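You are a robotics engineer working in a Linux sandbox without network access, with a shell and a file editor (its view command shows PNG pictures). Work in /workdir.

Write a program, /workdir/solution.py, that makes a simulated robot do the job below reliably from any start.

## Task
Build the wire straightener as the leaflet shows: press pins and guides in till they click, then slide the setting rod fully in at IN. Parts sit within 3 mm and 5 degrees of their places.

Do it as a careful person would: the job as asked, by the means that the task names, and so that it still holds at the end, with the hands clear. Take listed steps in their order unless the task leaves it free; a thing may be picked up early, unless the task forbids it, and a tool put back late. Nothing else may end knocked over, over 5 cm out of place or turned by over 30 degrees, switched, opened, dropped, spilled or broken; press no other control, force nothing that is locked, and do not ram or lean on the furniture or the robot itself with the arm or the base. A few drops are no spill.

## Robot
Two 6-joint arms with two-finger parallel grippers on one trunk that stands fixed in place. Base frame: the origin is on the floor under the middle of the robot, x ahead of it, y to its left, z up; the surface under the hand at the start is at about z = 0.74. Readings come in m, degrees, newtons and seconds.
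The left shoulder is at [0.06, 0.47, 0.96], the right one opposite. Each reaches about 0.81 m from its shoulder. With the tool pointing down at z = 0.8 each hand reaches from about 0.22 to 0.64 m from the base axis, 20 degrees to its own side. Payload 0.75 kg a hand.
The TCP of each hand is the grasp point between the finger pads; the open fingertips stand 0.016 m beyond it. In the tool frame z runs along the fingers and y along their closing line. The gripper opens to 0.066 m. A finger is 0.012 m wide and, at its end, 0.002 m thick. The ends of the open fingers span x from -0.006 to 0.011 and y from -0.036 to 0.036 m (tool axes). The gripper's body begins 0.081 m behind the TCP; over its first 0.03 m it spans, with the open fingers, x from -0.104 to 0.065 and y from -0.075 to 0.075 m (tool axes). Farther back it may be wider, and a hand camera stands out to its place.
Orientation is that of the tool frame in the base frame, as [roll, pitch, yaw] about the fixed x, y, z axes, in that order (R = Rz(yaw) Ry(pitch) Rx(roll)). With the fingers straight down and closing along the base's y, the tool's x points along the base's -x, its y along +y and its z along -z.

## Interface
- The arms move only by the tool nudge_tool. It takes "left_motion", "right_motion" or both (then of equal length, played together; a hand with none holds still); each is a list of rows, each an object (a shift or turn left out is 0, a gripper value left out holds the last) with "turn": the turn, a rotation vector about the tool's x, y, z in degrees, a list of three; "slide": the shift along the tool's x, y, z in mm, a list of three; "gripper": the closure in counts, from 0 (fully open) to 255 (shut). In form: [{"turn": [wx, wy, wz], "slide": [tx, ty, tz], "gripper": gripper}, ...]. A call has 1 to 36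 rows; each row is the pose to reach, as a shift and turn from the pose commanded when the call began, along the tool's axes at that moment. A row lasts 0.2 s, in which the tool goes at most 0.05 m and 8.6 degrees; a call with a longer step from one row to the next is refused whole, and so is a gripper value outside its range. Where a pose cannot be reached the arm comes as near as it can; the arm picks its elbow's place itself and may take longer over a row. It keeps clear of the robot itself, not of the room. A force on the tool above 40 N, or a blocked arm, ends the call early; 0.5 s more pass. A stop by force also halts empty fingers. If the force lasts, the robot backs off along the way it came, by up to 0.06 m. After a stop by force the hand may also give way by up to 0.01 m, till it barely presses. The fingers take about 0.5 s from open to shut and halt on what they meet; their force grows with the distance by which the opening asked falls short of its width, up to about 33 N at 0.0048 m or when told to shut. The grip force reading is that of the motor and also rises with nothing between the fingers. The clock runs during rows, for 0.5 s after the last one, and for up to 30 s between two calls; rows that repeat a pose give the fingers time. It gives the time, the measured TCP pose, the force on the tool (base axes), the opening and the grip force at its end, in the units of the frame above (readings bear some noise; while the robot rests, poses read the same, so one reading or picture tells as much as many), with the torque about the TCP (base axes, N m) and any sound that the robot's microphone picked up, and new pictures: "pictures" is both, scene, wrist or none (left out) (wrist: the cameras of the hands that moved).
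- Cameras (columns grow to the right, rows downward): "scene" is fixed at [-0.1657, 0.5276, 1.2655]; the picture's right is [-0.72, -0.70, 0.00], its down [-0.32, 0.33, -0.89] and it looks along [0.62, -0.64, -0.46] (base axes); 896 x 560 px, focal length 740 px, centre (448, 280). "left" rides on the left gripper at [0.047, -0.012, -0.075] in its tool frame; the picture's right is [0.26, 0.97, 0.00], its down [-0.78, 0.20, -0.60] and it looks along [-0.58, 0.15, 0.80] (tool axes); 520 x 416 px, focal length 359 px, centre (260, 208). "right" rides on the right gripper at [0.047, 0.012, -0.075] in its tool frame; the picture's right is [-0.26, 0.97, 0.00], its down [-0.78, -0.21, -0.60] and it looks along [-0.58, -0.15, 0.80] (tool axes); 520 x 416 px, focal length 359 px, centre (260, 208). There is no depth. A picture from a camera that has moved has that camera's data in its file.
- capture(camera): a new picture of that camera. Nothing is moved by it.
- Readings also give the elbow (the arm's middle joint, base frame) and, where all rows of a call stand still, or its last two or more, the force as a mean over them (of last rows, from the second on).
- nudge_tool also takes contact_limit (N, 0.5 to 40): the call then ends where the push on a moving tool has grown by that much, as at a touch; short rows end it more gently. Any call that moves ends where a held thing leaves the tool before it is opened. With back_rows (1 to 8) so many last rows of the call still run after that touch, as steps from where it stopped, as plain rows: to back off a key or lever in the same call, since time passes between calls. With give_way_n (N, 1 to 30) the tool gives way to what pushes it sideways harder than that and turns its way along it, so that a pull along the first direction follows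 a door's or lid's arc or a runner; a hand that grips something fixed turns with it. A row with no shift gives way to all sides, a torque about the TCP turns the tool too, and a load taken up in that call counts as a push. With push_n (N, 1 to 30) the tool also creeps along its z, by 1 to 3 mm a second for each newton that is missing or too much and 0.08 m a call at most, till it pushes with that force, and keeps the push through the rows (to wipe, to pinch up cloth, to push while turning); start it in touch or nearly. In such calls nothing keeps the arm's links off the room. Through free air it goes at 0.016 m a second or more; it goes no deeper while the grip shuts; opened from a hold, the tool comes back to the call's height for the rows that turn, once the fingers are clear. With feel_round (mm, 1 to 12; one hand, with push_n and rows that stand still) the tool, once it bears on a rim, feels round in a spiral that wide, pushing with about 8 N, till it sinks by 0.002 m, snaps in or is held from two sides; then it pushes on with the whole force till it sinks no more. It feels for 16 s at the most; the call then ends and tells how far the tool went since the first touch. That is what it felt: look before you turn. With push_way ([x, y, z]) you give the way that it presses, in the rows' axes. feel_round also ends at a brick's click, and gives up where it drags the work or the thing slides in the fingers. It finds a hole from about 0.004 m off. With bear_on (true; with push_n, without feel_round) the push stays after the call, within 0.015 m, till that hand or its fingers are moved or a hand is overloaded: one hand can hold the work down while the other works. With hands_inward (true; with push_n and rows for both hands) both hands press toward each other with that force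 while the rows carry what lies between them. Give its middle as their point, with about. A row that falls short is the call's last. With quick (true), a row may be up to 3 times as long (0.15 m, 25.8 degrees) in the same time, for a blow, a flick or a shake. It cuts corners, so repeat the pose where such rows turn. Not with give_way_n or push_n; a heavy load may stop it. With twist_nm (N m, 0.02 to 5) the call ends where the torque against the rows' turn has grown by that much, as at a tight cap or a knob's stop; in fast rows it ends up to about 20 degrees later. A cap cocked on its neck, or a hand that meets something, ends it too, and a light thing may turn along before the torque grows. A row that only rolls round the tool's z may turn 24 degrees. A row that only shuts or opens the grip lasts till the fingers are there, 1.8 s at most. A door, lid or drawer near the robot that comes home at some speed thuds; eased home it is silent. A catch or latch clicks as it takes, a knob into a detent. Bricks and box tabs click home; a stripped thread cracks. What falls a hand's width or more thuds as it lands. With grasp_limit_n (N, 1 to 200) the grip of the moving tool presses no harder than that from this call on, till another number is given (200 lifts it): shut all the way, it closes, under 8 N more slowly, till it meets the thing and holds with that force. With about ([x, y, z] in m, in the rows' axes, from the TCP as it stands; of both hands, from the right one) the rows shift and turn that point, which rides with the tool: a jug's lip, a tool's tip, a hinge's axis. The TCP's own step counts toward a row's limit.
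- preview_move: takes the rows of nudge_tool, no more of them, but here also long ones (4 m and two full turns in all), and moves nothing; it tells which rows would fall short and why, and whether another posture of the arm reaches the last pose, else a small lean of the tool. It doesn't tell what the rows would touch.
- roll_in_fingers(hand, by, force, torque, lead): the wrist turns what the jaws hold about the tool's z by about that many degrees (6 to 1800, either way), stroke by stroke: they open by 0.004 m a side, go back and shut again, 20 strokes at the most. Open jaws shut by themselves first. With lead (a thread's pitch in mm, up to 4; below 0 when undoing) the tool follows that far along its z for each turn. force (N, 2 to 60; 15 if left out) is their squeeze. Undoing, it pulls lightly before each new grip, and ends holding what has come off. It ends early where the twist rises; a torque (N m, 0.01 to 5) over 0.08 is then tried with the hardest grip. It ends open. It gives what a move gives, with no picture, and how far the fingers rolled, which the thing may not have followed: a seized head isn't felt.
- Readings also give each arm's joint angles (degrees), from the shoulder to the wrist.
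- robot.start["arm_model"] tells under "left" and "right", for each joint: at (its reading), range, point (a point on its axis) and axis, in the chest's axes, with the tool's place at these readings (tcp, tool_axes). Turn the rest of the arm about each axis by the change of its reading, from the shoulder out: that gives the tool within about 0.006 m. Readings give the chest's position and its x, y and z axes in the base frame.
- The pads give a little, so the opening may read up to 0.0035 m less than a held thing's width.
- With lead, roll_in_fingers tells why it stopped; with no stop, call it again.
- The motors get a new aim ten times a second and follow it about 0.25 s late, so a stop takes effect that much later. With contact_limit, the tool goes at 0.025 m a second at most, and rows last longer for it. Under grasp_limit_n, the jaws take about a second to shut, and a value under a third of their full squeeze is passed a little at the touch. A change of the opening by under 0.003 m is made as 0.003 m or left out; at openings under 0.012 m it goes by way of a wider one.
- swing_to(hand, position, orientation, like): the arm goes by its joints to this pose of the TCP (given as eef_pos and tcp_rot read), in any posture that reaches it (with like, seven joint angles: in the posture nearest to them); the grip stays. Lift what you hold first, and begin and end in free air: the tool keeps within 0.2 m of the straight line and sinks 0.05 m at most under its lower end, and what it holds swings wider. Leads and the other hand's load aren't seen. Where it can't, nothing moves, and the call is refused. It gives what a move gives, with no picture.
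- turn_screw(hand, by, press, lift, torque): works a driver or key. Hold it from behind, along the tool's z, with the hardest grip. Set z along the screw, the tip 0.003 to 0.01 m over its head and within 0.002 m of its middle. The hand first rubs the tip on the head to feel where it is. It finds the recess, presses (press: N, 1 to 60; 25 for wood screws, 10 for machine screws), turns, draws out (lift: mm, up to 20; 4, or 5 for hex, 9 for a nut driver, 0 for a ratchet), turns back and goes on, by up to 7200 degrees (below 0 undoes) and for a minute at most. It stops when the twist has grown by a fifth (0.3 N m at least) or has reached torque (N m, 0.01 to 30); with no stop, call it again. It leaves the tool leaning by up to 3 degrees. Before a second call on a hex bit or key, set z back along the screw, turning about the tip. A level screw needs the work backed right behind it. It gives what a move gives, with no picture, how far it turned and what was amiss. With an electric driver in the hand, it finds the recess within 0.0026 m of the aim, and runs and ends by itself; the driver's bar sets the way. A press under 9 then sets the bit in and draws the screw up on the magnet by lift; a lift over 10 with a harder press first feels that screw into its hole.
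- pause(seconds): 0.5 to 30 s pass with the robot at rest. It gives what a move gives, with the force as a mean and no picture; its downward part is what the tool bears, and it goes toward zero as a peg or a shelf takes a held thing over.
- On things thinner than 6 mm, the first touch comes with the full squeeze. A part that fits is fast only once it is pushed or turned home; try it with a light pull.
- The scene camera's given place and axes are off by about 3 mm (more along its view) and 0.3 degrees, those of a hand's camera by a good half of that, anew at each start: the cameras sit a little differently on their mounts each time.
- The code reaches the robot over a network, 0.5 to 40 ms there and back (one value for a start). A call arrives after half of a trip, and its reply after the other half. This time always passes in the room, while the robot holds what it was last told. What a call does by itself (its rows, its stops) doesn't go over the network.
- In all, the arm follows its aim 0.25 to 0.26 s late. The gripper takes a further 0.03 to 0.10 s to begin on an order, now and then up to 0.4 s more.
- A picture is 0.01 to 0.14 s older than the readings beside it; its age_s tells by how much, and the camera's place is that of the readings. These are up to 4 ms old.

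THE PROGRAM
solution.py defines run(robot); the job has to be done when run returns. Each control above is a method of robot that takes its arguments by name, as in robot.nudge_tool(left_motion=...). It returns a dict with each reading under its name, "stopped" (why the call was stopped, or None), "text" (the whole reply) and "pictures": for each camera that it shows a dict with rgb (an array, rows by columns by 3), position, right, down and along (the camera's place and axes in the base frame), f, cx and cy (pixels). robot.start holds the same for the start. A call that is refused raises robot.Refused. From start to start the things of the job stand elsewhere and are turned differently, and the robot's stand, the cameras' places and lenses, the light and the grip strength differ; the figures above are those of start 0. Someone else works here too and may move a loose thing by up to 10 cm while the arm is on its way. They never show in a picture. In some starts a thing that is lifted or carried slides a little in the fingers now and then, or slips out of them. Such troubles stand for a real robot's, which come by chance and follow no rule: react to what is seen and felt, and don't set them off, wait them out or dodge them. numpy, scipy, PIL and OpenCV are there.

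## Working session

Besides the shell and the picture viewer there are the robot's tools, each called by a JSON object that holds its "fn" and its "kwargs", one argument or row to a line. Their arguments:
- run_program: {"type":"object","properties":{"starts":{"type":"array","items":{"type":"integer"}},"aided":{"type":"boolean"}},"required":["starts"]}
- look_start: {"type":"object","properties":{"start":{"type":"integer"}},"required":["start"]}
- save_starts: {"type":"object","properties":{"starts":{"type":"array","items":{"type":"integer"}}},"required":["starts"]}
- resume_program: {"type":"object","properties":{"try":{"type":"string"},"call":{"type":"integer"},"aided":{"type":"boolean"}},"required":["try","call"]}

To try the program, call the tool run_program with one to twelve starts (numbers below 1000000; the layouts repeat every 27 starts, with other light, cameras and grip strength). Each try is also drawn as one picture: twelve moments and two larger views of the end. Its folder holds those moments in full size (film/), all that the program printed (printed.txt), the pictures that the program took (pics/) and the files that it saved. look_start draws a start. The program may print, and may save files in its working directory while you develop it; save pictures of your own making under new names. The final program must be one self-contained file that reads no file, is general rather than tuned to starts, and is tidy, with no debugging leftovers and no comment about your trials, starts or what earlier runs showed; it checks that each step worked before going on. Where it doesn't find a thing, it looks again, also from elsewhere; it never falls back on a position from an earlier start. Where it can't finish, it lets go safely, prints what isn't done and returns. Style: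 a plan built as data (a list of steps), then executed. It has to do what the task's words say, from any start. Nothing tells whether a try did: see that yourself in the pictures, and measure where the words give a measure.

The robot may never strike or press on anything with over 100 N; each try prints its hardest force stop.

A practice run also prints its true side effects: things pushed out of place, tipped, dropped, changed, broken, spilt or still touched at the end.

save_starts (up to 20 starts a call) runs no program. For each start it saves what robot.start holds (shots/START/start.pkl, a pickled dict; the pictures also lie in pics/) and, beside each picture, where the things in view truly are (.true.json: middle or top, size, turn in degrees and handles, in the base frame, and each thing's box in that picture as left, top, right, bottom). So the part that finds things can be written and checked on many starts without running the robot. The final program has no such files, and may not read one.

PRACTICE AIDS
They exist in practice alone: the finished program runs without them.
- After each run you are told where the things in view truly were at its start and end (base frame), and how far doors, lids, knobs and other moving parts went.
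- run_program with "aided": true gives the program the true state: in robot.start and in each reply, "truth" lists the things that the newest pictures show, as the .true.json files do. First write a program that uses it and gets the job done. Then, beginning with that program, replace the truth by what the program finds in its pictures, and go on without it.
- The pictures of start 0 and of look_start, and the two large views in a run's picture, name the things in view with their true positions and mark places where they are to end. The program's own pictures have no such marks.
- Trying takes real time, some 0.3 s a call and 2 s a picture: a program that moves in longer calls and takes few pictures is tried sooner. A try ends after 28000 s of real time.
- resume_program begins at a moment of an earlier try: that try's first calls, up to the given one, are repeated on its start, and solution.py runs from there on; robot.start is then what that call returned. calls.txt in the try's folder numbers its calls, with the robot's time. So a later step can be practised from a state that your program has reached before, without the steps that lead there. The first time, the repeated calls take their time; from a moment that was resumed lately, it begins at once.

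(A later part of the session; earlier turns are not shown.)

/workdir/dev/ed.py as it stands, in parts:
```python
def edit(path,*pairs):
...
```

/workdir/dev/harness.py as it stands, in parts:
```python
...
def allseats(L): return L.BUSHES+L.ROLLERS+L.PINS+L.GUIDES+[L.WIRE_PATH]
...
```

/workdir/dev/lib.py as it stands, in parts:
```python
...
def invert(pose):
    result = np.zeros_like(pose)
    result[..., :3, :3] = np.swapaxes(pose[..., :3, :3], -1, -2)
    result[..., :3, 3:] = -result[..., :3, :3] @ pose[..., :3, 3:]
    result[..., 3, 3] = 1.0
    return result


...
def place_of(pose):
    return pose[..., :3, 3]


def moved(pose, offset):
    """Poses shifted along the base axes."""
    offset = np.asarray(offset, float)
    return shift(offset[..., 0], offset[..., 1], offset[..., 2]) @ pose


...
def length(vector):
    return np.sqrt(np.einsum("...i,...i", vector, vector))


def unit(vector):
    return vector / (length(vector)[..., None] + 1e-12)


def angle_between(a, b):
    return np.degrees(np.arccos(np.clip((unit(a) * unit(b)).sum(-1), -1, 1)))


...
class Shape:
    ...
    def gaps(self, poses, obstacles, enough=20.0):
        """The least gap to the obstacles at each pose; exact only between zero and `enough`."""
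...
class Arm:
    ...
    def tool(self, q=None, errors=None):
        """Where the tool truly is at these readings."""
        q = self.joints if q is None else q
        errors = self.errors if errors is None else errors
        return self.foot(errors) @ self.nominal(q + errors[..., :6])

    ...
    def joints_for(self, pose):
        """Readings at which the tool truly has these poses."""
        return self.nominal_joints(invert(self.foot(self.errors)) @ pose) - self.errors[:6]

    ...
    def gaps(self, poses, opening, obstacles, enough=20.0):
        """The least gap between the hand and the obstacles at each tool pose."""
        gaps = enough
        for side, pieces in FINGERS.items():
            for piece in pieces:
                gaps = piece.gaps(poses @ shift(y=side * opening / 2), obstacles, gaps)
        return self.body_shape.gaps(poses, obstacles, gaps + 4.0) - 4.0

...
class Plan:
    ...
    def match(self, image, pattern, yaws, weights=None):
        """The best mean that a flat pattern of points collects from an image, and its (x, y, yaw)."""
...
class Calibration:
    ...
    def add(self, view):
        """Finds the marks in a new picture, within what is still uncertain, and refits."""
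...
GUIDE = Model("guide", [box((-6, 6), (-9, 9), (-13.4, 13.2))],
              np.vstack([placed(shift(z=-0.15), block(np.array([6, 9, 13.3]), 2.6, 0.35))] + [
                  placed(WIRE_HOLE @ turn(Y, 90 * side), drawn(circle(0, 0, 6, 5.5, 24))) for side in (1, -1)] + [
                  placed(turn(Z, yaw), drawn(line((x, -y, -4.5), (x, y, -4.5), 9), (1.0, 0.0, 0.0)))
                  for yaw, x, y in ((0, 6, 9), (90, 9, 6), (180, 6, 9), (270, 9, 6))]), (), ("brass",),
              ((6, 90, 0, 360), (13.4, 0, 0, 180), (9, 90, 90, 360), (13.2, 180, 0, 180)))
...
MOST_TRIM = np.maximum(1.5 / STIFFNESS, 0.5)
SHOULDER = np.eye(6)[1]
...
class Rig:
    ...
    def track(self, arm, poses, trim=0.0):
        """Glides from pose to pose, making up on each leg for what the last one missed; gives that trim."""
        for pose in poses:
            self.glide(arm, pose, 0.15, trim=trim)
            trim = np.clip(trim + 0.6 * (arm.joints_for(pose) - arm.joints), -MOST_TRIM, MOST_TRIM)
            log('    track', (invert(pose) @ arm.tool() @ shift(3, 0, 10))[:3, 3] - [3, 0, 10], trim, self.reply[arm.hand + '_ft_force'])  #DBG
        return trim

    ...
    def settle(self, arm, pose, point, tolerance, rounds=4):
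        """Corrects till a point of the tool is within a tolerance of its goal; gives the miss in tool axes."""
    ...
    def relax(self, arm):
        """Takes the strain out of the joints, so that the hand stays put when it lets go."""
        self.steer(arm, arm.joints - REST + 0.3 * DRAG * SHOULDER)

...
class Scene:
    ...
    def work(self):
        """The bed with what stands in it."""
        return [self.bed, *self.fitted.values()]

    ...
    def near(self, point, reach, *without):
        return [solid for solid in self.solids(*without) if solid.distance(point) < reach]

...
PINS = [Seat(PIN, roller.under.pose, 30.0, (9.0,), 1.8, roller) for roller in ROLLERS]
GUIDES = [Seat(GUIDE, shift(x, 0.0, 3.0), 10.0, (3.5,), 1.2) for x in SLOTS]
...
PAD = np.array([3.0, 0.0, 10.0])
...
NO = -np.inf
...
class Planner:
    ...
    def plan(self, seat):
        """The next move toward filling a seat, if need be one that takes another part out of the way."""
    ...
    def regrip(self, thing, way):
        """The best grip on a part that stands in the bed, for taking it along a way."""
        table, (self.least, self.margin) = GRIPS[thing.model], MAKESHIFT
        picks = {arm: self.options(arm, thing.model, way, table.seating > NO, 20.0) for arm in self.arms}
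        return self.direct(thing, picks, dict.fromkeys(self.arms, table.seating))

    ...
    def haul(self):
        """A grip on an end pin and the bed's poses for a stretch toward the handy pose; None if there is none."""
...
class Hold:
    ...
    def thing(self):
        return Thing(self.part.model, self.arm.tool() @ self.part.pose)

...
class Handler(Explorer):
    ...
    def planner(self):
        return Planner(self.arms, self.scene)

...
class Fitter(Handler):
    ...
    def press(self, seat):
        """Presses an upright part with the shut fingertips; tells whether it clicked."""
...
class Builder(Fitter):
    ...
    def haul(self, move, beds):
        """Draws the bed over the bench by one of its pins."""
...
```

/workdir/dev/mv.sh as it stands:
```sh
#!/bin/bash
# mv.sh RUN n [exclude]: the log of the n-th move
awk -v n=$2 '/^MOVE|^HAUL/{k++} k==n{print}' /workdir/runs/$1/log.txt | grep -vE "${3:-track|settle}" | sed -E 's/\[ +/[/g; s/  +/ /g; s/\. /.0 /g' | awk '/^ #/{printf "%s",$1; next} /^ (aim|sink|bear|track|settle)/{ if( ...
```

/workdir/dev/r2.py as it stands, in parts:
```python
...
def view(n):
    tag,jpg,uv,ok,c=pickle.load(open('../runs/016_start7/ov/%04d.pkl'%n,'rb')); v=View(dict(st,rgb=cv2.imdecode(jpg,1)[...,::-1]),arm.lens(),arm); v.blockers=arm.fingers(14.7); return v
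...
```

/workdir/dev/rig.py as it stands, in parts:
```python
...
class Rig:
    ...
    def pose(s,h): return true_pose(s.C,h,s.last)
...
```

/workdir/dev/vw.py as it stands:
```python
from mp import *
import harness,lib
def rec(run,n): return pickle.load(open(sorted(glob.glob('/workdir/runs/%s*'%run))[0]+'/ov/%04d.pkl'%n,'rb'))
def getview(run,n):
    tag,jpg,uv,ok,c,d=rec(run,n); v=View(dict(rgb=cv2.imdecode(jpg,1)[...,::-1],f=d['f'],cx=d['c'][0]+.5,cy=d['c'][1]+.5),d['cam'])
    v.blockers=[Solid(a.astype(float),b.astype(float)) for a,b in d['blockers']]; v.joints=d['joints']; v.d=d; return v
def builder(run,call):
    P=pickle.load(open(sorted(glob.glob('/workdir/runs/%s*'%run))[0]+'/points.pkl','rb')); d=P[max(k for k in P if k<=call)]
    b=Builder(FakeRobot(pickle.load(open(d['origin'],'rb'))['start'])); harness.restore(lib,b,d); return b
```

View /workdir/dbg/a.png

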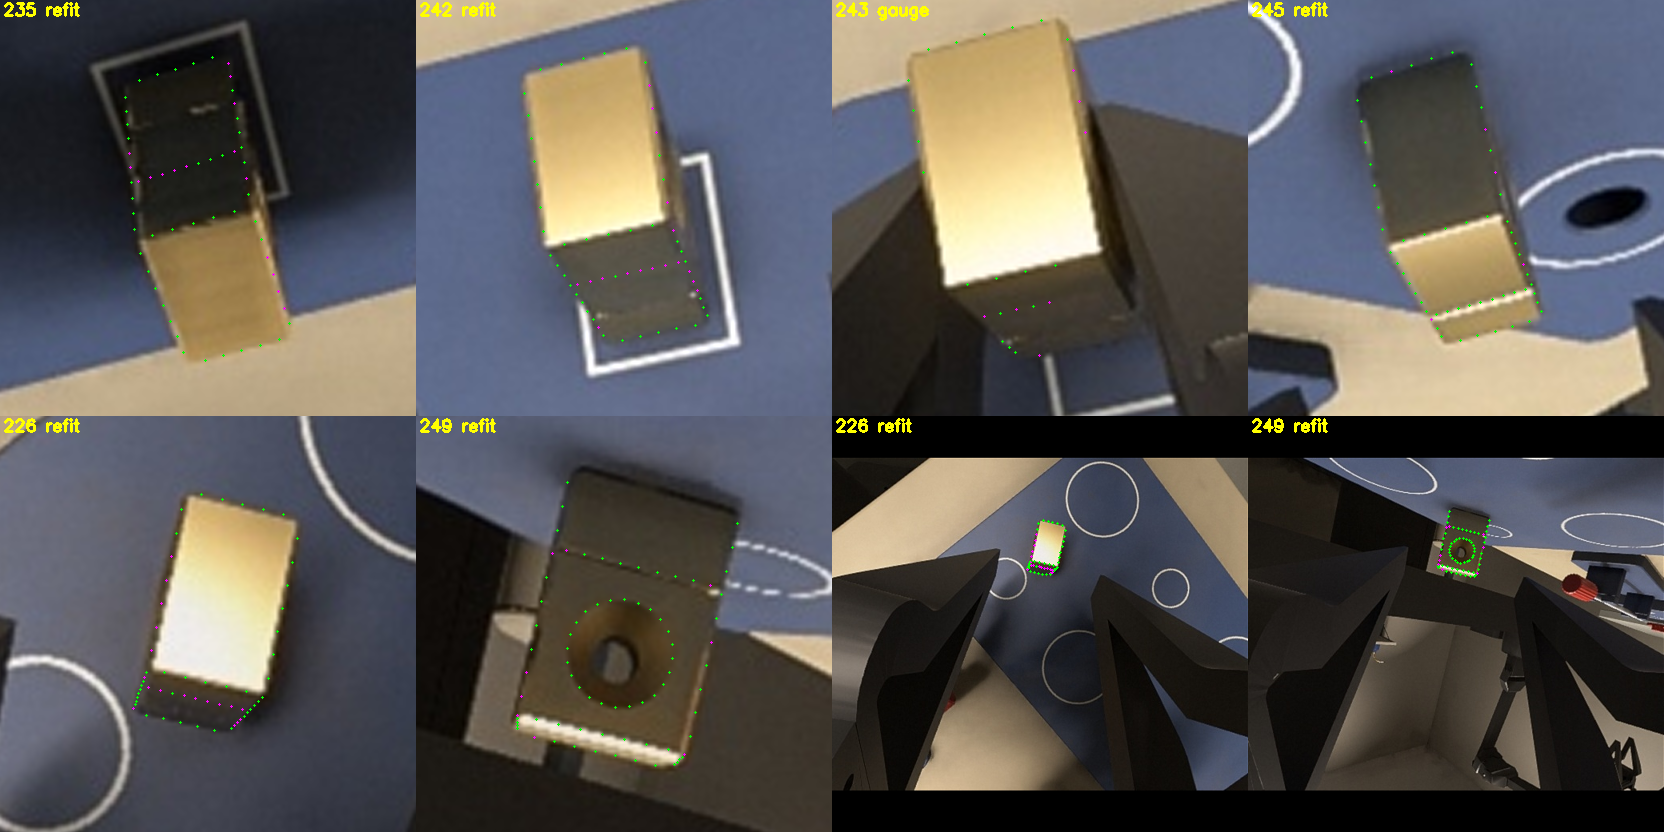

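```bash
cd /workdir; dev/mv.sh 022_start19 27 "bed \[.*\] [01]\.[0-9]+ [0-9]+$|CHECK|search|sink|aim|gauge" 230 | head -52
```

```text
MOVE rod left [391.5 136.9 769.9] final worth 16.7 tilt 11 t 1596 
 refit rod [-1.4 -1.3 0.2] 0.69 111 #291
 track [-1.7 -0.5 -2.1] [-0.1 0.0 0.2 -0.0 -0.1 0.0 ] [2.5, -2.7, 1.6] | [-0.1 -0.4 0.6] [-0.1 0.1 -0.1 -0.0 0.1 0.1] [1.7, -1.4, 2.7] | [-0.6 1.2 -0.3] [-0.1 0.1 0.1 -0.0 0.2 0.1] [1.8, -1.1, 3.5]
 settle [-0.6 1.2 -0.3]
 gripped 11.4 of 13.0 from 33.0 [-0.6 1.2 -0.3] #292#293
 post across 1.36 shown 1.00 at 290 room 36 of 11 #294
 post across 1.54 shown 1.00 at 290 room 25 of 10 #295#296#297
 ROD [210.4 7.8 0.8] tip [-32.4 -3.2 7.6] handle [-210.4 -4.7 10.0 ] bed [525.3 92.0 ] -130.09 [-4.5, 1.1, 2.2] 
 track [-0.6 -5.1 3.5] [0.0 -0.2 -0.2 0.1 0.0 0.0 ] [-11.3, 1.1, 2.7]#298#299#300
 ROD [203.1 8.1 0.7] tip [-25.2 -3.6 -6.9] handle [-203.1 -1.9 -5.4] bed [525.3 92.0 ] -129.92 [-11.3, 1.1, 2.7] 
 track [-1.4 -3.6 4.4] [-0.0 -0.5 -0.2 0.2 0.1 0.1] [15.1, -2.8, -5.5]#301#302#303
 ROD [190.7 5.1 0.1] tip [-12.7 -1.2 -5.0 ] handle [-190.7 -1.2 -5.3] bed [525.5 92.0 ] -130.03 [15.1, -2.8, -5.5] 
 track [-0.2 -1.4 1.6] [0.0 -0.5 -0.0 0.2 -0.1 0.1] [16.4, -2.9, -4.6]#304#305#306
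 ROD [183.4 0.5 0.4] tip [-5.4 -0.1 -0.5] handle [-183.4 -0.6 -1.9] bed [525.6 91.6] -130.04 [16.4, -2.9, -4.6] 
 settle [-0.7 -0.4 0.4]
 track [1.3 -3.7 2.9] [0.1 -0.5 0.1 0.1 -0.2 0.0 ] [16.3, -3.4, -4.4] | [5.9 -5.0 1.1] [0.5 -0.5 -0.1 -0.1 0.0 0.0 ] [17.2, -1.9, -5.2] | [11.9 -6.4 0.1] [1.0 -0.5 -0.1 0.2 0.3 -0.3] [15.6, -0.5, -5.3]#307#308#309
 ROD [178.0 5.3 3.2] tip [-0.3 5.0 1.6] handle [-178.0 -5.1 -2.3] bed [525.6 91.7] -130.07 [15.6, -0.5, -5.3] 
 track [-2.6 -2.9 2.5] [-0.1 -0.0 -0.3 0.0 0.1 -0.2] [-13.3, 1.6, 2.5] | [0.6 -2.8 1.0 ] [0.0 -0.1 -0.3 0.0 -0.0 -0.1] [-14.1, 2.7, 2.6]
 post across 1.36 shown 1.00 at 290 room 43 of 14 #310
 post across 1.60 shown 1.00 at 290 room 26 of 15 #311#312#313
 ROD [207.7 14.5 2.1] tip [-29.8 -5.1 -12.4] handle [-207.7 -1.2 -6.4] bed [525.4 91.7] -129.97 [-7.2, 1.1, 1.9] 
 track [-1.0 -4.7 4.6] [0.0 -0.3 0.0 -0.0 -0.1 0.2] [6.8, -0.7, -3.3]#314#315#316
 ROD [203.4 4.0 0.9] tip [-25.4 -2.1 -3.8] handle [-203.4 -1.8 -6.8] bed [525.5 91.6] -129.92 [6.8, -0.7, -3.3] 
 track [-0.9 -3.6 4.1] [0.0 -0.5 0.3 0.0 -0.2 0.2] [17.1, -3.3, -5.7]#317#318#319
 ROD [191.4 7.2 0.4] tip [-13.4 -2.1 -6.8] handle [-191.4 -1.4 -5.5] bed [525.3 91.9] -129.96 [17.1, -3.3, -5.7] 
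 track [0.0 -3.3 2.7] [0.1 -0.5 0.4 0.0 -0.4 0.1] [16.3, -4.0, -5.4]#320#321#322
 ROD [184.5 2.7 0.5] tip [-6.5 -0.8 -2.6] handle [-184.5 -1.7 -4.0 ] bed [525.3 91.8] -130.00 [16.3, -4.0, -5.4] 
 settle [0.4 -2.0 1.9] | [-1.0 -1.1 -0.6]
 track [-0.8 -4.6 4.8] [0.1 -0.5 0.3 -0.0 -0.2 0.2] [13.3, -2.6, -4.4] | [-1.6 -3.2 3.3] [0.0 -0.5 0.1 0.1 -0.0 0.1] [16.4, -3.6, -5.8] | [3.7 -5.7 3.1] [0.3 -0.5 -0.1 0.2 0.3 -0.0 ] [12.9, -1.8, -5.1]#323#324#325
 ROD [171.6 3.6 0.9] tip [6.4 -0.9 -3.4] handle [-171.6 -3.1 -5.3] bed [525.4 91.6] -129.95 [12.9, -1.8, -5.1] 
 track [-0.8 -4.0 2.7] [0.0 -0.2 -0.1 0.2 -0.1 0.1] [-13.4, 2.2, 1.9] | [-0.5 -2.3 1.5] [0.0 -0.2 -0.2 0.2 -0.1 0.2] [-14.3, 1.2, 1.7]
 post across 1.36 shown 1.00 at 290 room 44 of 12 #326
 post across 1.59 shown 1.00 at 290 room 30 of 13 #327#328#329
 ROD [208.7 4.1 0.9] tip [-30.7 -3.0 -2.2] handle [-208.7 -0.1 -2.7] bed [525.5 91.7] -129.87 [-6.4, 0.8, 0.8] 
 track [-1.1 -7.6 6.8] [0.0 -0.5 0.0 0.2 -0.1 -0.1] [17.5, -2.1, -5.3]#330#331#332
 ROD [203.4 10.7 0.1] tip [-25.4 -3.9 -10.0 ] handle [-203.4 -4.2 -10.2] bed [525.4 91.8] -129.99 [17.5, -2.1, -5.3] 
 track [-1.2 -2.3 2.2] [-0.0 -0.5 -0.1 0.4 -0.0 -0.2] [16.3, -2.4, -4.1]#333#334#335
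 ROD [191.5 2.2 0.2] tip [-13.5 0.2 -2.3] handle [-191.5 -0.2 -2.9] bed [525.4 91.8] -129.92 [16.3, -2.4, -4.1] 
 track [0.2 -1.7 2.2] [-0.0 -0.5 0.0 0.3 -0.0 -0.2] [16.8, -2.6, -5.2]#336#337#338
 ROD [184.3 2.5 0.2] tip [-6.3 -0.2 -2.5] handle [-184.3 -0.6 -3.1] bed [525.4 91.7] -129.87 [16.8, -2.6, -5.2] 
 settle [0.2 -1.5 2.0 ] | [0.7 -2.6 0.8] | [0.1 -1.2 -0.9]
 track [-0.8 -5.8 5.3] [0.0 -0.5 0.0 0.3 -0.0 -0.1] [16.1, -2.3, -4.9] | [-0.7 -1.5 1.8] [0.1 -0.5 -0.0 0.2 -0.0 -0.0 ] [16.1, -4.0, -4.5] | [4.1 -5.3 3.2] [0.4 -0.5 -0.1 -0.1 0.3 0.3] [17.2, -2.8, -4.9]#339#340#341
 ROD [172.6 4.3 0.6] tip [5.4 -1.7 -3.9] handle [-172.6 -3.4 -4.6] bed [525.6 91.6] -130.02 [17.2, -2.8, -4.9] 
 track [-1.0 -3.9 3.2] [-0.0 -0.2 -0.1 0.2 -0.0 -0.1] [-13.0, 3.0, 2.7] | [0.2 -2.5 0.8] [0.0 -0.1 -0.5 0.1 0.2 0.3] [-14.3, 2.1, 2.0]
 post across 1.36 shown 1.00 at 290 room 42 of 12 #342
 post across 1.60 shown 1.00 at 290 room 29 of 12 #343#344#345
 ROD [210.3 4.5 0.9] tip [-32.3 -3.4 -2.2] handle [-210.3 -0.5 -1.5] bed [525.5 91.6] -129.89 [-6.2, 1.2, 0.9] 
 track [-1.3 -6.8 6.3] [0.0 -0.4 -0.1 0.1 0.1 -0.0 ] [16.9, -1.7, -4.5]#346#347#348
 ROD [204.9 9.6 0.2] tip [-26.9 -3.3 -8.9] handle [-204.9 -2.9 -8.6] bed [525.5 91.6] -129.92 [16.9, -1.7, -4.5] 
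 track [-0.6 -2.1 2.9] [-0.0 -0.5 0.0 0.3 0.1 -0.0 ] [16.7, -1.9, -5.6]#349#350#351
 ROD [192.1 3.3 0.2] tip [-14.1 -0.5 -3.3] handle [-192.1 -0.6 -3.8] bed [525.5 91.6] -130.04 [16.7, -1.9, -5.6] 
```

```bash
cd /workdir; n=$(grep -cE "^MOVE|^HAUL" runs/022_start21/log.txt); dev/mv.sh 022_start21 $n "bed \[.*\] [01]\.[0-9]+ [0-9]+$|search|sink|aim|gauge|track|settle" 170 | head -42
```

```text
MOVE rod left [341.5 85.6 769.6] final worth 19.1 tilt 14 t 1258 
 refit rod [0.1 1.7 0.2] 0.82 112 #248
 gripped 11.6 of 13.0 from 33.0 [-0.1 0.3 1.1] #249#250
 post across 2.66 shown 1.00 at 290 room 45 of 53 #251
 post across 2.10 shown 1.00 at 290 room 32 of 54 #252#253#254
 ROD [211.9 17.4 0.4] tip [-33.9 0.3 17.2] handle [-211.9 0.4 16.0 ] bed [496.1 -2.3] -81.55 [0.1, -0.2, 1.6] #255#256#257
 ROD [204.9 3.7 0.6] tip [-26.9 -2.8 -2.1] handle [-204.9 -1.7 -0.5] bed [495.9 -2.3] -81.50 [-4.6, 2.4, 2.3] #258#259#260
 ROD [190.6 2.0 0.3] tip [-12.6 1.2 1.7] handle [-190.6 2.1 2.1] bed [495.9 -2.3] -81.49 [-6.3, 3.1, 1.0] #261#262#263
 ROD [185.1 1.8 0.6] tip [-7.1 -1.5 0.9] handle [-185.1 -0.7 2.6] bed [495.8 -2.2] -81.50 [-4.5, 3.1, 2.4] #264#265#266
 ROD [166.6 2.5 0.9] tip [11.4 0.4 2.6] handle [-166.6 0.4 -0.4] bed [495.9 -2.1] -81.47 [-6.5, 3.2, 0.7] #267#268
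 ROD [166.5 2.5 0.9] tip [11.5 0.5 2.6] handle [-166.5 0.4 -0.4] bed [495.7 -2.0 ] -81.50 [-6.5, 3.2, 0.7] #269#270
 ROD [135.8 2.4 0.5] tip [42.2 1.1 -2.5] handle [-135.8 0.5 -1.1] bed [495.8 -2.2] -81.53 [-6.3, 3.9, 2.7] #271#272
 ROD [104.3 1.2 0.2] tip [73.7 0.3 -1.3] handle [-104.3 -0.5 -1.1] bed [495.8 -2.1] -81.56 [-6.1, 5.0, 2.4] #273#274
 ROD [72.2 0.8 0.2] tip [105.8 -0.6 -0.8] handle [-72.2 -0.7 -0.3] bed [496.3 -2.5] -81.54 [-6.9, 5.9, 1.6] #275#276
 ROD [44.9 1.2 0.6] tip [133.0 1.1 -2.2] handle [-44.9 -0.3 -0.7] bed [496.5 -2.5] -81.69 [-12.8, 12.4, 6.0] #277#278
 CHECK rod [45.8 0.3 2.0 ] 0.63 136 2 #279#280
POINT c864 t1324 ('rod', 17) done 17 #281
 PUSH 4.4 1.1 of 45.8 4.78 
 PUSH 8.8 4.4 of 45.8 3.95 
 PUSH 13.2 6.9 of 45.8 6.82 #282#283
 CHECK rod [42.1 1.1 1.8] 0.63 145 2 #284#285
POINT c881 t1343 ('rod', 17) done 17 #286
 PUSH 4.6 0.7 of 42.1 3.86 
 PUSH 9.1 1.7 of 42.1 5.33 #287#288
 CHECK rod [47.2 1.6 3.1] 0.62 170 2 #289#290
POINT c896 t1362 ('rod', 17) done 17 #291
 PUSH 4.7 0.6 of 47.2 4.45 
 PUSH 9.4 3.9 of 47.2 4.61 
 PUSH 14.1 7.4 of 47.2 7.65 #292#293
 CHECK rod [46.6 1.4 2.9] 0.62 167 2 #294#295
POINT c912 t1381 ('rod', 17) done 17 
 refit rod [-2.0 0.8 -1.8] 0.71 101 #296
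 gripped 11.6 of 13.0 from 27.0 [0.5 -0.0 0.7] 
 post across 2.66 shown 0.75 at 290 room 45 of 57 #297#298
 ROD [48.9 0.5 2.1] tip [129.0 1.9 4.6] handle [-48.9 -1.3 -1.6] bed [495.5 -1.9] -81.96 [-6.8, 4.4, 3.3] #299#300
 ROD [53.3 6.4 1.3] tip [124.7 1.9 -9.0 ] handle [-53.3 1.8 -4.6] bed [494.5 -2.1] -81.68 [-17.4, 15.3, 9.0] #301#302
 ROD [43.4 1.6 0.2] tip [134.6 0.3 -1.3] handle [-43.4 -0.1 -1.7] bed [495.1 -1.8] -81.62 [-0.8, 2.7, -5.1] #303#304
 CHECK rod [42.4 0.7 0.4] 0.76 161 2 #305#306
POINT c934 t1414 ('rod', 17) done 17 #307
 PUSH 4.5 3.9 of 42.4 3.27 
 PUSH 9.0 8.3 of 42.4 3.61 
```

```bash
cd /workdir/dev; export OMP_NUM_THREADS=1 OPENBLAS_NUM_THREADS=1; cat > /tmp/a2.py <<'E'
import sys,re; sys.path.insert(0,'/workdir/dev')
from vw import *
np.set_printoptions(precision=1,suppress=True)
S=harness.allseats(lib)
for run in sys.argv[1:]:
    L=open('/workdir/runs/%s/log.txt'%run).read().split('\n')
    for i,l in enumerate(L):
        m=re.match(r"POINT c(\d+) t\d+ \('(\w+)', (\d+)\)",l)
        if m and L[i+1].startswith('MOVE') and m[2] in('pin','guide','bush'):
            j=next(j for j in range(i,i+12) if 'refit' in L[j]); n=int(re.search(r'#(\d+)',L[j+1])[1])
            b=builder(run,int(m[1])); sc=b.scene
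            try: mv=b.planner.plan(S[int(m[3])])
            except Setback: continue
            P=rec(run,n)[5]['pose']
            if length(place_of(P)-mv.thing.place)>6 or angle_between(P[:3,Z],mv.thing.pose[:3,Z])>25: continue
            ob=sc.near(mv.thing.place,150,mv.thing)
            g=lambda P,r:mv.arm.gaps(moved(P@mv.approach,r*UP)[None],mv.width+4,ob)[0]
            Q=moved(P,(mv.thing.place-place_of(P))*UP)
            res=next(x for x in L[j:] if 'gripped' in x or 'SETBACK' in x)
            if g(Q,1.5)<3 or 'SETBACK' in res: print(run,m[1],m[2],'%.1f -> %.1f level %.1f'%(g(mv.thing.pose,1.5),g(P,1.5),g(Q,1.5)),place_of(P)-mv.thing.place,'%.0f'%np.degrees(length(Rotation.from_matrix((P@invert(mv.thing.pose))[:3,:3]).as_rotvec())),res.strip(),flush=True)
E
(python /tmp/a2.py 022_start17 022_start15 022_start18 022_start19 022_start21 > /tmp/o1 2>&1 &  python /tmp/a2.py 022_start22 022_start23 022_start24 022_start26 022_start31 > /tmp/o2 2>&1; wait); cat /tmp/o1 /tmp/o2
```

```text
022_start17 583 pin 2.6 -> 2.1 level 2.1 [ 0.4  3.3 -0.2] 1 SETBACK Setback the fingers do not get to the pin
022_start17 610 pin 2.1 -> 1.1 level 1.3 [ 1.3  2.6 -0.2] 9 SETBACK Setback the fingers do not get to the pin
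022_start17 660 pin 1.8 -> 1.5 level 1.6 [ 0.6  0.1 -0.2] 0 SETBACK Setback the fingers do not get to the pin
022_start17 685 pin 1.6 -> 0.6 level 0.5 [1.5 2.8 0.1] 1 gripped 0.0 of 21.6 from 41.6 [ 1.5 -2.2 -1.4]
022_start17 764 pin 1.4 -> 0.1 level 0.1 [ 0.8  0.1 -0. ] 4 SETBACK Missing [690.7 328.6 751.3]
022_start15 163 bush 2.8 -> 0.6 level 1.2 [-0.4  1.1 -0.7] 3 gripped 14.7 of 16.0 from 26.0 [-1.5 -0.5 -3. ]
022_start15 645 pin 2.2 -> 2.6 level 2.6 [-0.2 -0.3 -0.1] 1 gripped 8.6 of 10.0 from 18.0 [-0.1  0.2 -0.7]
022_start15 748 guide 2.7 -> 1.6 level 3.0 [-0.7  1.9 -1.4] 1 gripped 17.3 of 17.6 from 33.6 [1.  0.1 1. ]
022_start15 823 guide 2.8 -> 1.6 level 2.6 [ 0.   0.6 -1. ] 1 gripped 17.3 of 17.6 from 25.6 [-0.  -0.1 -0.4]
022_start18 654 pin 1.5 -> 1.3 level 1.3 [ 0.8 -0.6  0. ] 1 gripped 38.7 of 40.0 from 48.0 [ 0.8 -2.4 -3.3]
022_start18 739 guide 3.0 -> 1.2 level 2.8 [ 0.3 -1.3 -1.6] 3 gripped 17.2 of 17.6 from 23.6 [1.3 0.4 1.3]
022_start18 800 guide 2.7 -> 1.6 level 2.6 [-0.3 -1.2 -1. ] 3 gripped 17.2 of 17.6 from 25.6 [-0.7  0.  -1.2]
022_start19 797 guide 2.9 -> 1.3 level 2.7 [-1.1  0.1 -1.4] 1 gripped 17.4 of 17.6 from 23.6 [ 0.7 -1.2 -0.6]
022_start21 602 pin 1.6 -> 1.7 level 1.7 [-0.4  0.2 -1.1] 1 gripped 20.5 of 21.6 from 41.6 [-1.   0.5  0.5]
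022_start21 679 guide 2.2 -> 1.3 level 2.3 [-0.  -0.8 -1.1] 2 gripped 17.2 of 17.6 from 33.6 [-0.9 -1.7 -0.6]
022_start21 737 guide 3.0 -> 1.1 level 2.7 [-0.6  0.6 -1.6] 1 gripped 25.7 of 26.4 from 32.4 [ 1.3  1.3 -0.2]
022_start22 645 guide 2.7 -> 1.9 level 2.9 [-0.4  0.2 -1. ] 2 gripped 17.3 of 17.6 from 25.6 [-0.9  1.4 -0.9]
022_start23 689 guide 2.2 -> 2.9 level 2.3 [-0.9  0.7  0.5] 1 gripped 17.2 of 17.6 from 33.6 [-0.7 -2.4  1.3]
022_start23 749 guide 5.0 -> 5.3 level 5.1 [4.9 0.6 0.3] 2 SETBACK Missing [ 541.4 -292.8  762.2]
022_start23 779 guide 2.4 -> 0.7 level 2.4 [ 0.4  0.2 -1.7] 3 gripped 17.2 of 17.6 from 23.6 [-1.2 -0.4 -0.4]
022_start24 661 guide 2.9 -> 1.2 level 2.6 [-0.5 -0.1 -1.5] 2 gripped 17.3 of 17.6 from 23.6 [ 0.9  2.7 -0.9]
022_start24 701 guide 2.2 -> 2.9 level 2.4 [-3.4 -1.1  0.5] 1 gripped 17.3 of 17.6 from 33.6 [0.2 1.6 0.6]
022_start26 624 pin 2.4 -> 2.0 level 1.9 [ 0.5 -0.5  0. ] 2 gripped 39.0 of 40.0 from 50.0 [ 0.3 -0.3  0.4]
022_start26 703 guide 2.9 -> 2.8 level 2.8 [-4.4  1.9  0. ] 0 SETBACK Missing [ 516.9 -182.2  762.3]
022_start26 772 guide 2.9 -> 1.3 level 2.9 [ 0.1  0.1 -1.6] 3 gripped 17.3 of 17.6 from 33.6 [-0.3 -0.8 -0.2]
022_start26 793 guide 2.4 -> 3.5 level 2.4 [ 0.7 -0.5  1.1] 3 gripped 17.4 of 17.6 from 27.6 [0.  0.2 0.5]
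022_start26 812 guide 2.7 -> 2.2 level 2.8 [-0.9  0.1 -0.6] 1 gripped 17.3 of 17.6 from 33.6 [ 0.2  0.9 -0.2]
022_start31 136 bush 9.0 -> 8.6 level 8.8 [-4.8  0.6 -0.2] 1 SETBACK Missing [479.4  -6.5 750.1]
```

```bash
cd /workdir; cat > /tmp/a3.py <<'E'
import re,glob,numpy as np
np.set_printoptions(precision=1,suppress=True)
R=[]
for f in sorted(glob.glob('runs/02[012]_*/log.txt')):
    S=[]
    for l in open(f):
        if 'settle' in l: S.append(np.array(l.split('[')[1].split(']')[0].split(),float))
        elif 'gripped' in l or 'do not get' in l:
            if S: R.append((f,S,l.strip()))
            S=[]
        elif not l.strip().startswith(('[','#')): S=[]
print(len(R), np.percentile([np.linalg.norm(r[1][0]) for r in R],[50,75,90,95,99]))
for f,S,l in R:
    if np.linalg.norm(S[0])>4.2 or len(S)==5: print(f[5:17],S[0],S[-1],len(S),l[:44])
E
python /tmp/a3.py | cut -c1-130 | head -70
```

```text
487 [1.4 2.  2.8 3.5 5.2]
020_start13/ [ 0.2 -0.3  1.6] [-0.  -0.3 -1.1] 5 gripped 14.8 of 16.0 from 36.0 [-0.  -0.3 -1
020_start13/ [ 0.1 -0.2 -1.5] [ 0.1 -1.1  3.7] 5 gripped 20.5 of 21.6 from 41.6 [ 0.1 -1.1  3
020_start20/ [ 2.3 -0.3  1.1] [-1.   0.7 -0.8] 5 gripped 14.8 of 16.0 from 36.0 [-1.   0.7 -0
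020_start5/l [ 2.1 -0.5 -0.1] [ 0.5 -0.2  0.3] 5 gripped 14.9 of 16.0 from 36.0 [ 0.5 -0.2  0
020_start9/l [-0.2 -2.   3.9] [-0.6  0.3  0.8] 4 gripped 14.6 of 16.0 from 26.0 [-0.6  0.3  0
020_start9/l [-2.1 -1.3 -1.2] [-2.   1.9  1.7] 5 gripped 32.9 of 34.0 from 50.0 [-2.   1.9  1
020_start9/l [ 1.7 -1.3  1.6] [ 0.2  0.8 -0.2] 5 gripped 20.5 of 21.6 from 41.6 [ 0.2  0.8 -0
021_start13/ [1.6 1.4 3.7] [-0.   0.7  2.3] 5 gripped 14.8 of 16.0 from 36.0 [-0.   0.7  2
021_start13/ [-0.3  0.8  1.8] [1.1 0.1 0.2] 5 gripped 32.9 of 34.0 from 48.0 [1.1 0.1 0.2]
021_start2/l [-2.6  1.2 -1.1] [-5.3  0.7 -5.3] 5 SETBACK Setback the fingers do not get to th
021_start2/l [ 4.6  3.1 -3.6] [ 2.6  1.8 -2. ] 5 gripped 33.0 of 34.0 from 42.0 [ 2.6  1.8 -2
021_start2/l [-1.9 -2.4 -3.3] [3.4 1.5 0.4] 5 gripped 20.5 of 21.6 from 29.6 [3.4 1.5 0.4]
021_start2/l [1.5 0.1 1.8] [-0.1 -1.2 -2.6] 5 gripped 20.5 of 21.6 from 37.6 [-0.1 -1.2 -2
021_start2/l [0.7 0.2 1.5] [0.2 1.2 1.3] 5 gripped 25.4 of 26.4 from 30.4 [0.2 1.2 1.3]
021_start2/l [2.6 0.4 0.8] [ 1.7 -0.1 -0.9] 5 gripped 11.6 of 13.0 from 33.0 [ 1.7 -0.1 -0
021_start25/ [3.  1.6 3.8] [0.2 1.2 1.5] 2 gripped 15.0 of 16.0 from 28.0 [0.2 1.2 1.5]
021_start25/ [ 2.4 -1.   1.5] [ 1.3  0.6 -0.4] 5 gripped 20.7 of 21.6 from 41.6 [ 1.3  0.6 -0
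021_start4/l [0.6 0.8 1.6] [-1.3 -0.5 -0.4] 5 gripped 14.8 of 16.0 from 36.0 [-1.3 -0.5 -0
021_start5/l [ 2.1 -0.2  1. ] [2.  0.1 1. ] 5 gripped 14.9 of 16.0 from 36.0 [2.  0.1 1. ]
021_start5/l [ 1.9 -1.1  1.8] [-1.3 -0.  -1.8] 5 gripped 14.9 of 16.0 from 36.0 [-1.3 -0.  -1
021_start7/l [ 2.3 -1.5  2.9] [ 1.9 -1.2  2.4] 5 gripped 20.6 of 21.6 from 39.6 [ 1.9 -1.2  2
022_start15/ [ 2.4 -2.4 -0. ] [-1.5 -0.5 -3. ] 5 gripped 14.7 of 16.0 from 26.0 [-1.5 -0.5 -3
022_start17/ [-0.5  2.1 -6.1] [-0.1  0.6  0.3] 3 gripped 20.5 of 21.6 from 37.6 [-0.1  0.6  0
022_start17/ [ 1.1 -2.9 -6.4] [ 0.7 -5.3 -3.7] 5 SETBACK Setback the fingers do not get to th
022_start17/ [-1.4  3.4 -7.8] [-1.1  5.1 -6.1] 5 SETBACK Setback the fingers do not get to th
022_start17/ [-1.4  2.  -4.9] [-1.3  3.5 -3.5] 5 SETBACK Setback the fingers do not get to th
022_start17/ [ 1.2 -1.1 -2.5] [ 1.5 -2.2 -1.4] 5 gripped 0.0 of 21.6 from 41.6 [ 1.5 -2.2 -1.
022_start18/ [ 0.4 -1.1 -3.9] [ 0.8 -2.4 -3.3] 5 gripped 38.7 of 40.0 from 48.0 [ 0.8 -2.4 -3
022_start19/ [-1.7 -0.5  1.1] [-2.  -2.3  0.5] 5 gripped 11.7 of 12.0 from 28.0 [-2.  -2.3  0
022_start24/ [ 1.  -1.2  3.9] [-0.9  0.6 -0.2] 2 gripped 20.8 of 21.6 from 41.6 [-0.9  0.6 -0
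022_start24/ [-0.9  1.2 -4.6] [ 0.2 -0.7  1.3] 2 gripped 20.8 of 21.6 from 41.6 [ 0.2 -0.7  1
022_start24/ [ 1.   3.1 -0.9] [ 0.9  2.7 -0.9] 5 gripped 17.3 of 17.6 from 23.6 [ 0.9  2.7 -0
022_start31/ [-2.7 -0.8  1.7] [-1.5 -1.2  1.2] 5 gripped 20.7 of 21.6 from 39.6 [-1.5 -1.2  1
```

```bash
cd /workdir/dev; cat ed.py; cat > /tmp/e1.py <<'E'
import sys; sys.path.insert(0,'/workdir/dev')
from ed import edit
edit('m_work','''        miss = self.rig.settle(arm, tool, PAD, np.array([1.5, 0.25 * (opening - move.width), 1.5]))
        if length(miss) > 4.5:
''','''        tolerance = np.array([1.5, 0.25 * (opening - move.width), 1.5])
        miss = self.rig.settle(arm, tool, PAD, tolerance)
        if (abs(miss) >= tolerance).any():
            self.rig.relax(arm)   # a finger may rest on something, and slip off it as it shuts
        if length(miss) > 4.5:
''')
edit('i_grips','''            worth -= 4.0 * ((length(place_of(tools) - place_of(pose)) < 25)
                            & ((tools[..., :3, :3] * pose[:3, :3]).sum((-1, -2)) > 2.73))
''','''            alike = tools[..., :3, Z] @ pose[:3, Z] + abs(tools[..., :3, Y] @ pose[:3, Y]) > 1.85
            worth[alike & (length(place_of(tools) - place_of(pose)) < 25)] -= 4.0 if self.least == NO else np.inf
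''',
'''            move = self.regrip(pin, [(pin.pose, pin), (beds[-1] @ invert(scene.bed.pose) @ pin.pose, *scene.work())])
''','''            move = self.regrip(pin, [(pin.pose, pin)] + [(bed @ pins[pin].pose, *scene.work()) for bed in beds])
''')
edit('f_motion','''-MOST_TRIM, MOST_TRIM)''','''-MOST_TRIM - 0.6 * SHOULDER, MOST_TRIM)''')
edit('e_models','''    """Like `fit`, and tries a guide end for end as well, about its middle and about its hole."""''',
'''    """Like `fit`; a guide whose hole is in view is also tried end for end, about its middle and about that hole."""''',
'''    if model is GUIDE:
        flipped''','''    if model is GUIDE and any(abs(unit(view.eye - place_of(pose)) @ found.pose[:3, X]) > 0.3 for view in views):
        flipped''')
edit('z_run','''        self.moves = Counter()   # made for each seat, or step without seats
''','''        self.moves = Counter()   # made for each seat, or step without seats
        self.tugged = []         # the pins by which the bed was drawn since they were last pressed
''',
'''        grip = invert(self.scene.bed.pose) @ arm.tool()
        self.rig.track(arm, moved(beds''','''        grip = invert(self.scene.bed.pose) @ arm.tool()
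        self.tugged.append(move.thing)
        self.rig.track(arm, moved(beds''',
('''        """Presses guides and pins again''','''    def slide_in'''),'''        """Presses the tugged pins again, and others too while fewer clicks have held than there are pins and guides."""
        fitted = self.scene.fitted
        seats = [seat for seat in GUIDES[::-1] + PINS if seat in fitted]
        due = seats if self.rig.clicks < len(seats) else [seat for seat in seats if fitted[seat] in self.tugged]
        if due:
            seat = min(due, key=lambda seat: self.moves[step, seat] + 2 * (fitted[seat] in self.clicked))
            self.moves[step, seat] += 1
            self.tugged = [pin for pin in self.tugged if pin is not fitted[seat]]
            self.press(seat)
        else:
            self.done.add(step)

''')
E
python /tmp/e1.py; cd ..; python dev/build.py; sed -n 66,86p src/z_run.py; cat dev/build.py dev/sol_whole.py
```

```text
def edit(path,*pairs):
    p='/workdir/src/'+path+'.py'; s=open(p).read()
    for old,new in zip(pairs[::2],pairs[1::2]):
        if isinstance(old,tuple):
            assert s.count(old[0])==1,(path,old[0],s.count(old[0]))
            a=s.index(old[0]); b=s.index(old[1],a+1) if old[1] else len(s); s=s[:a]+new+s[b:]
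        else:
            assert s.count(old)==1,(path,old,s.count(old)); s=s.replace(old,new)
    open(p,'w').write(s)
        if thing is None:
            if self.fetch(seat):
                self.set_in(seat)
                self.park(self.other(self.rig.working))
        elif self.presses[thing] >= 3:
            self.scene.forget(thing)
            self.scene.loose.append(thing)
        elif not self.press(seat):
            raise Setback("the %s was not heard to go home" % seat.model.name)

    def confirm(self, step):
        """Presses the tugged pins again, and others too while fewer clicks have held than there are pins and guides."""
        fitted = self.scene.fitted
        seats = [seat for seat in GUIDES[::-1] + PINS if seat in fitted]
        due = seats if self.rig.clicks < len(seats) else [seat for seat in seats if fitted[seat] in self.tugged]
        if due:
            seat = min(due, key=lambda seat: self.moves[step, seat] + 2 * (fitted[seat] in self.clicked))
            self.moves[step, seat] += 1
            self.tugged = [pin for pin in self.tugged if pin is not fitted[seat]]
            self.press(seat)
        else:
import glob,sys
def source(final=False):
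    s=''.join(open(f).read() for f in sorted(glob.glob('/workdir/src/*.py'))).rstrip()+'\n'
    s=''.join(l for l in s.splitlines(True) if not l.rstrip().endswith('#DBG' if final else '#FINAL'))
    return s.replace('  #FINAL','')
if __name__=='__main__':
    open('/workdir/dev/lib.py','w').write(source())
    if 'final' in sys.argv: open('/workdir/solution.py','w').write(source(True))
import sys; sys.path.insert(0,'/workdir/dev')
import harness
def run(robot):
    L=harness.load(); st=harness.attach(L,robot); L.Builder=lambda robot:st.b
    harness.guarded(st,lambda:L.run(robot))
```

```bash
cd /workdir/dev; export OMP_NUM_THREADS=1 OPENBLAS_NUM_THREADS=1; cat > /tmp/e1.py <<'E'
import sys; sys.path.insert(0,'/workdir/dev')
from ed import edit
edit('z_run',
'''        due = seats if self.rig.clicks < len(seats) else [seat for seat in seats if fitted[seat] in self.tugged]
''','''        due = [seat for seat in seats
               if fitted[seat] in self.tugged or (self.rig.clicks < len(seats) and self.moves[step, seat] < 2)]
''')
E
python /tmp/e1.py; cd ..; python dev/build.py; cd dev; cat > /tmp/a4.py <<'E'
import sys; sys.path.insert(0,'/workdir/dev')
from vw import *
import time
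np.set_printoptions(precision=1,suppress=True)
S=harness.allseats(lib)
b=builder('022_start17',583); 
for k in range(3):
    t=time.time(); mv=b.planner.plan(S[10]); T=mv.thing.pose@mv.approach
    print(mv.arm.hand,mv.worth,mv.width,T[:3,Z],None if mv.stop is None else place_of(mv.stop),b.planner.least,time.time()-t)
    b.planner.shunned.append((mv.arm,T))
for run,call in(('022_start19',870),('022_start31',930)):
    b=builder(run,call); t=time.time(); r=b.planner.haul(); mv,beds=r
    print(mv.arm.hand,mv.worth,time.time()-t); print(mv.arm.joints_for(beds@invert(b.scene.bed.pose)@mv.thing.pose@mv.approach))
E
python /tmp/a4.py; cat /workdir/solution.py
```

```text
right 12.098130710877086 21.6 [-0.4  0.6 -0.7] None -1.5 0.863044023513794
left 20.991990404129467 10.0 [-0.1  0.  -1. ] [372.3 320.2 764.8] -1.5 2.335444927215576
right 20.74555332712255 10.0 [-0.1  0.  -1. ] [382.3 -49.8 764.8] -1.5 2.3472585678100586
left 6.436010935138285 1.0847465991973877
[[  39.9   57.4   50.   -13.7   53.9 -142.5]
 [  41.    57.7   49.4  -17.4   57.2 -128.5]
 [  42.2   58.4   48.1  -20.    61.4 -115.5]
 [  43.2   59.4   46.1  -21.6   66.4 -103.3]
 [  44.2   60.8   43.4  -22.1   71.9  -91.8]]
right 7.3010779992614285 2.167581081390381
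[[ 41.2  53.2  55.7   3.2  65.8 -47.7]
 [ 42.5  55.2  51.8   2.2  67.  -34.1]
 [ 43.6  57.9  46.5   1.1  69.1 -20.8]
 [ 44.4  61.3  39.8  -0.   72.1  -7.8]
 [ 45.1  65.9  30.6  -1.2  76.7   4.8]]
import sys; sys.path.insert(0,'/workdir/dev')
import harness
def run(robot):
    L=harness.load(); st=harness.attach(L,robot); L.Builder=lambda robot:st.b
    harness.guarded(st,lambda:L.run(robot))
```

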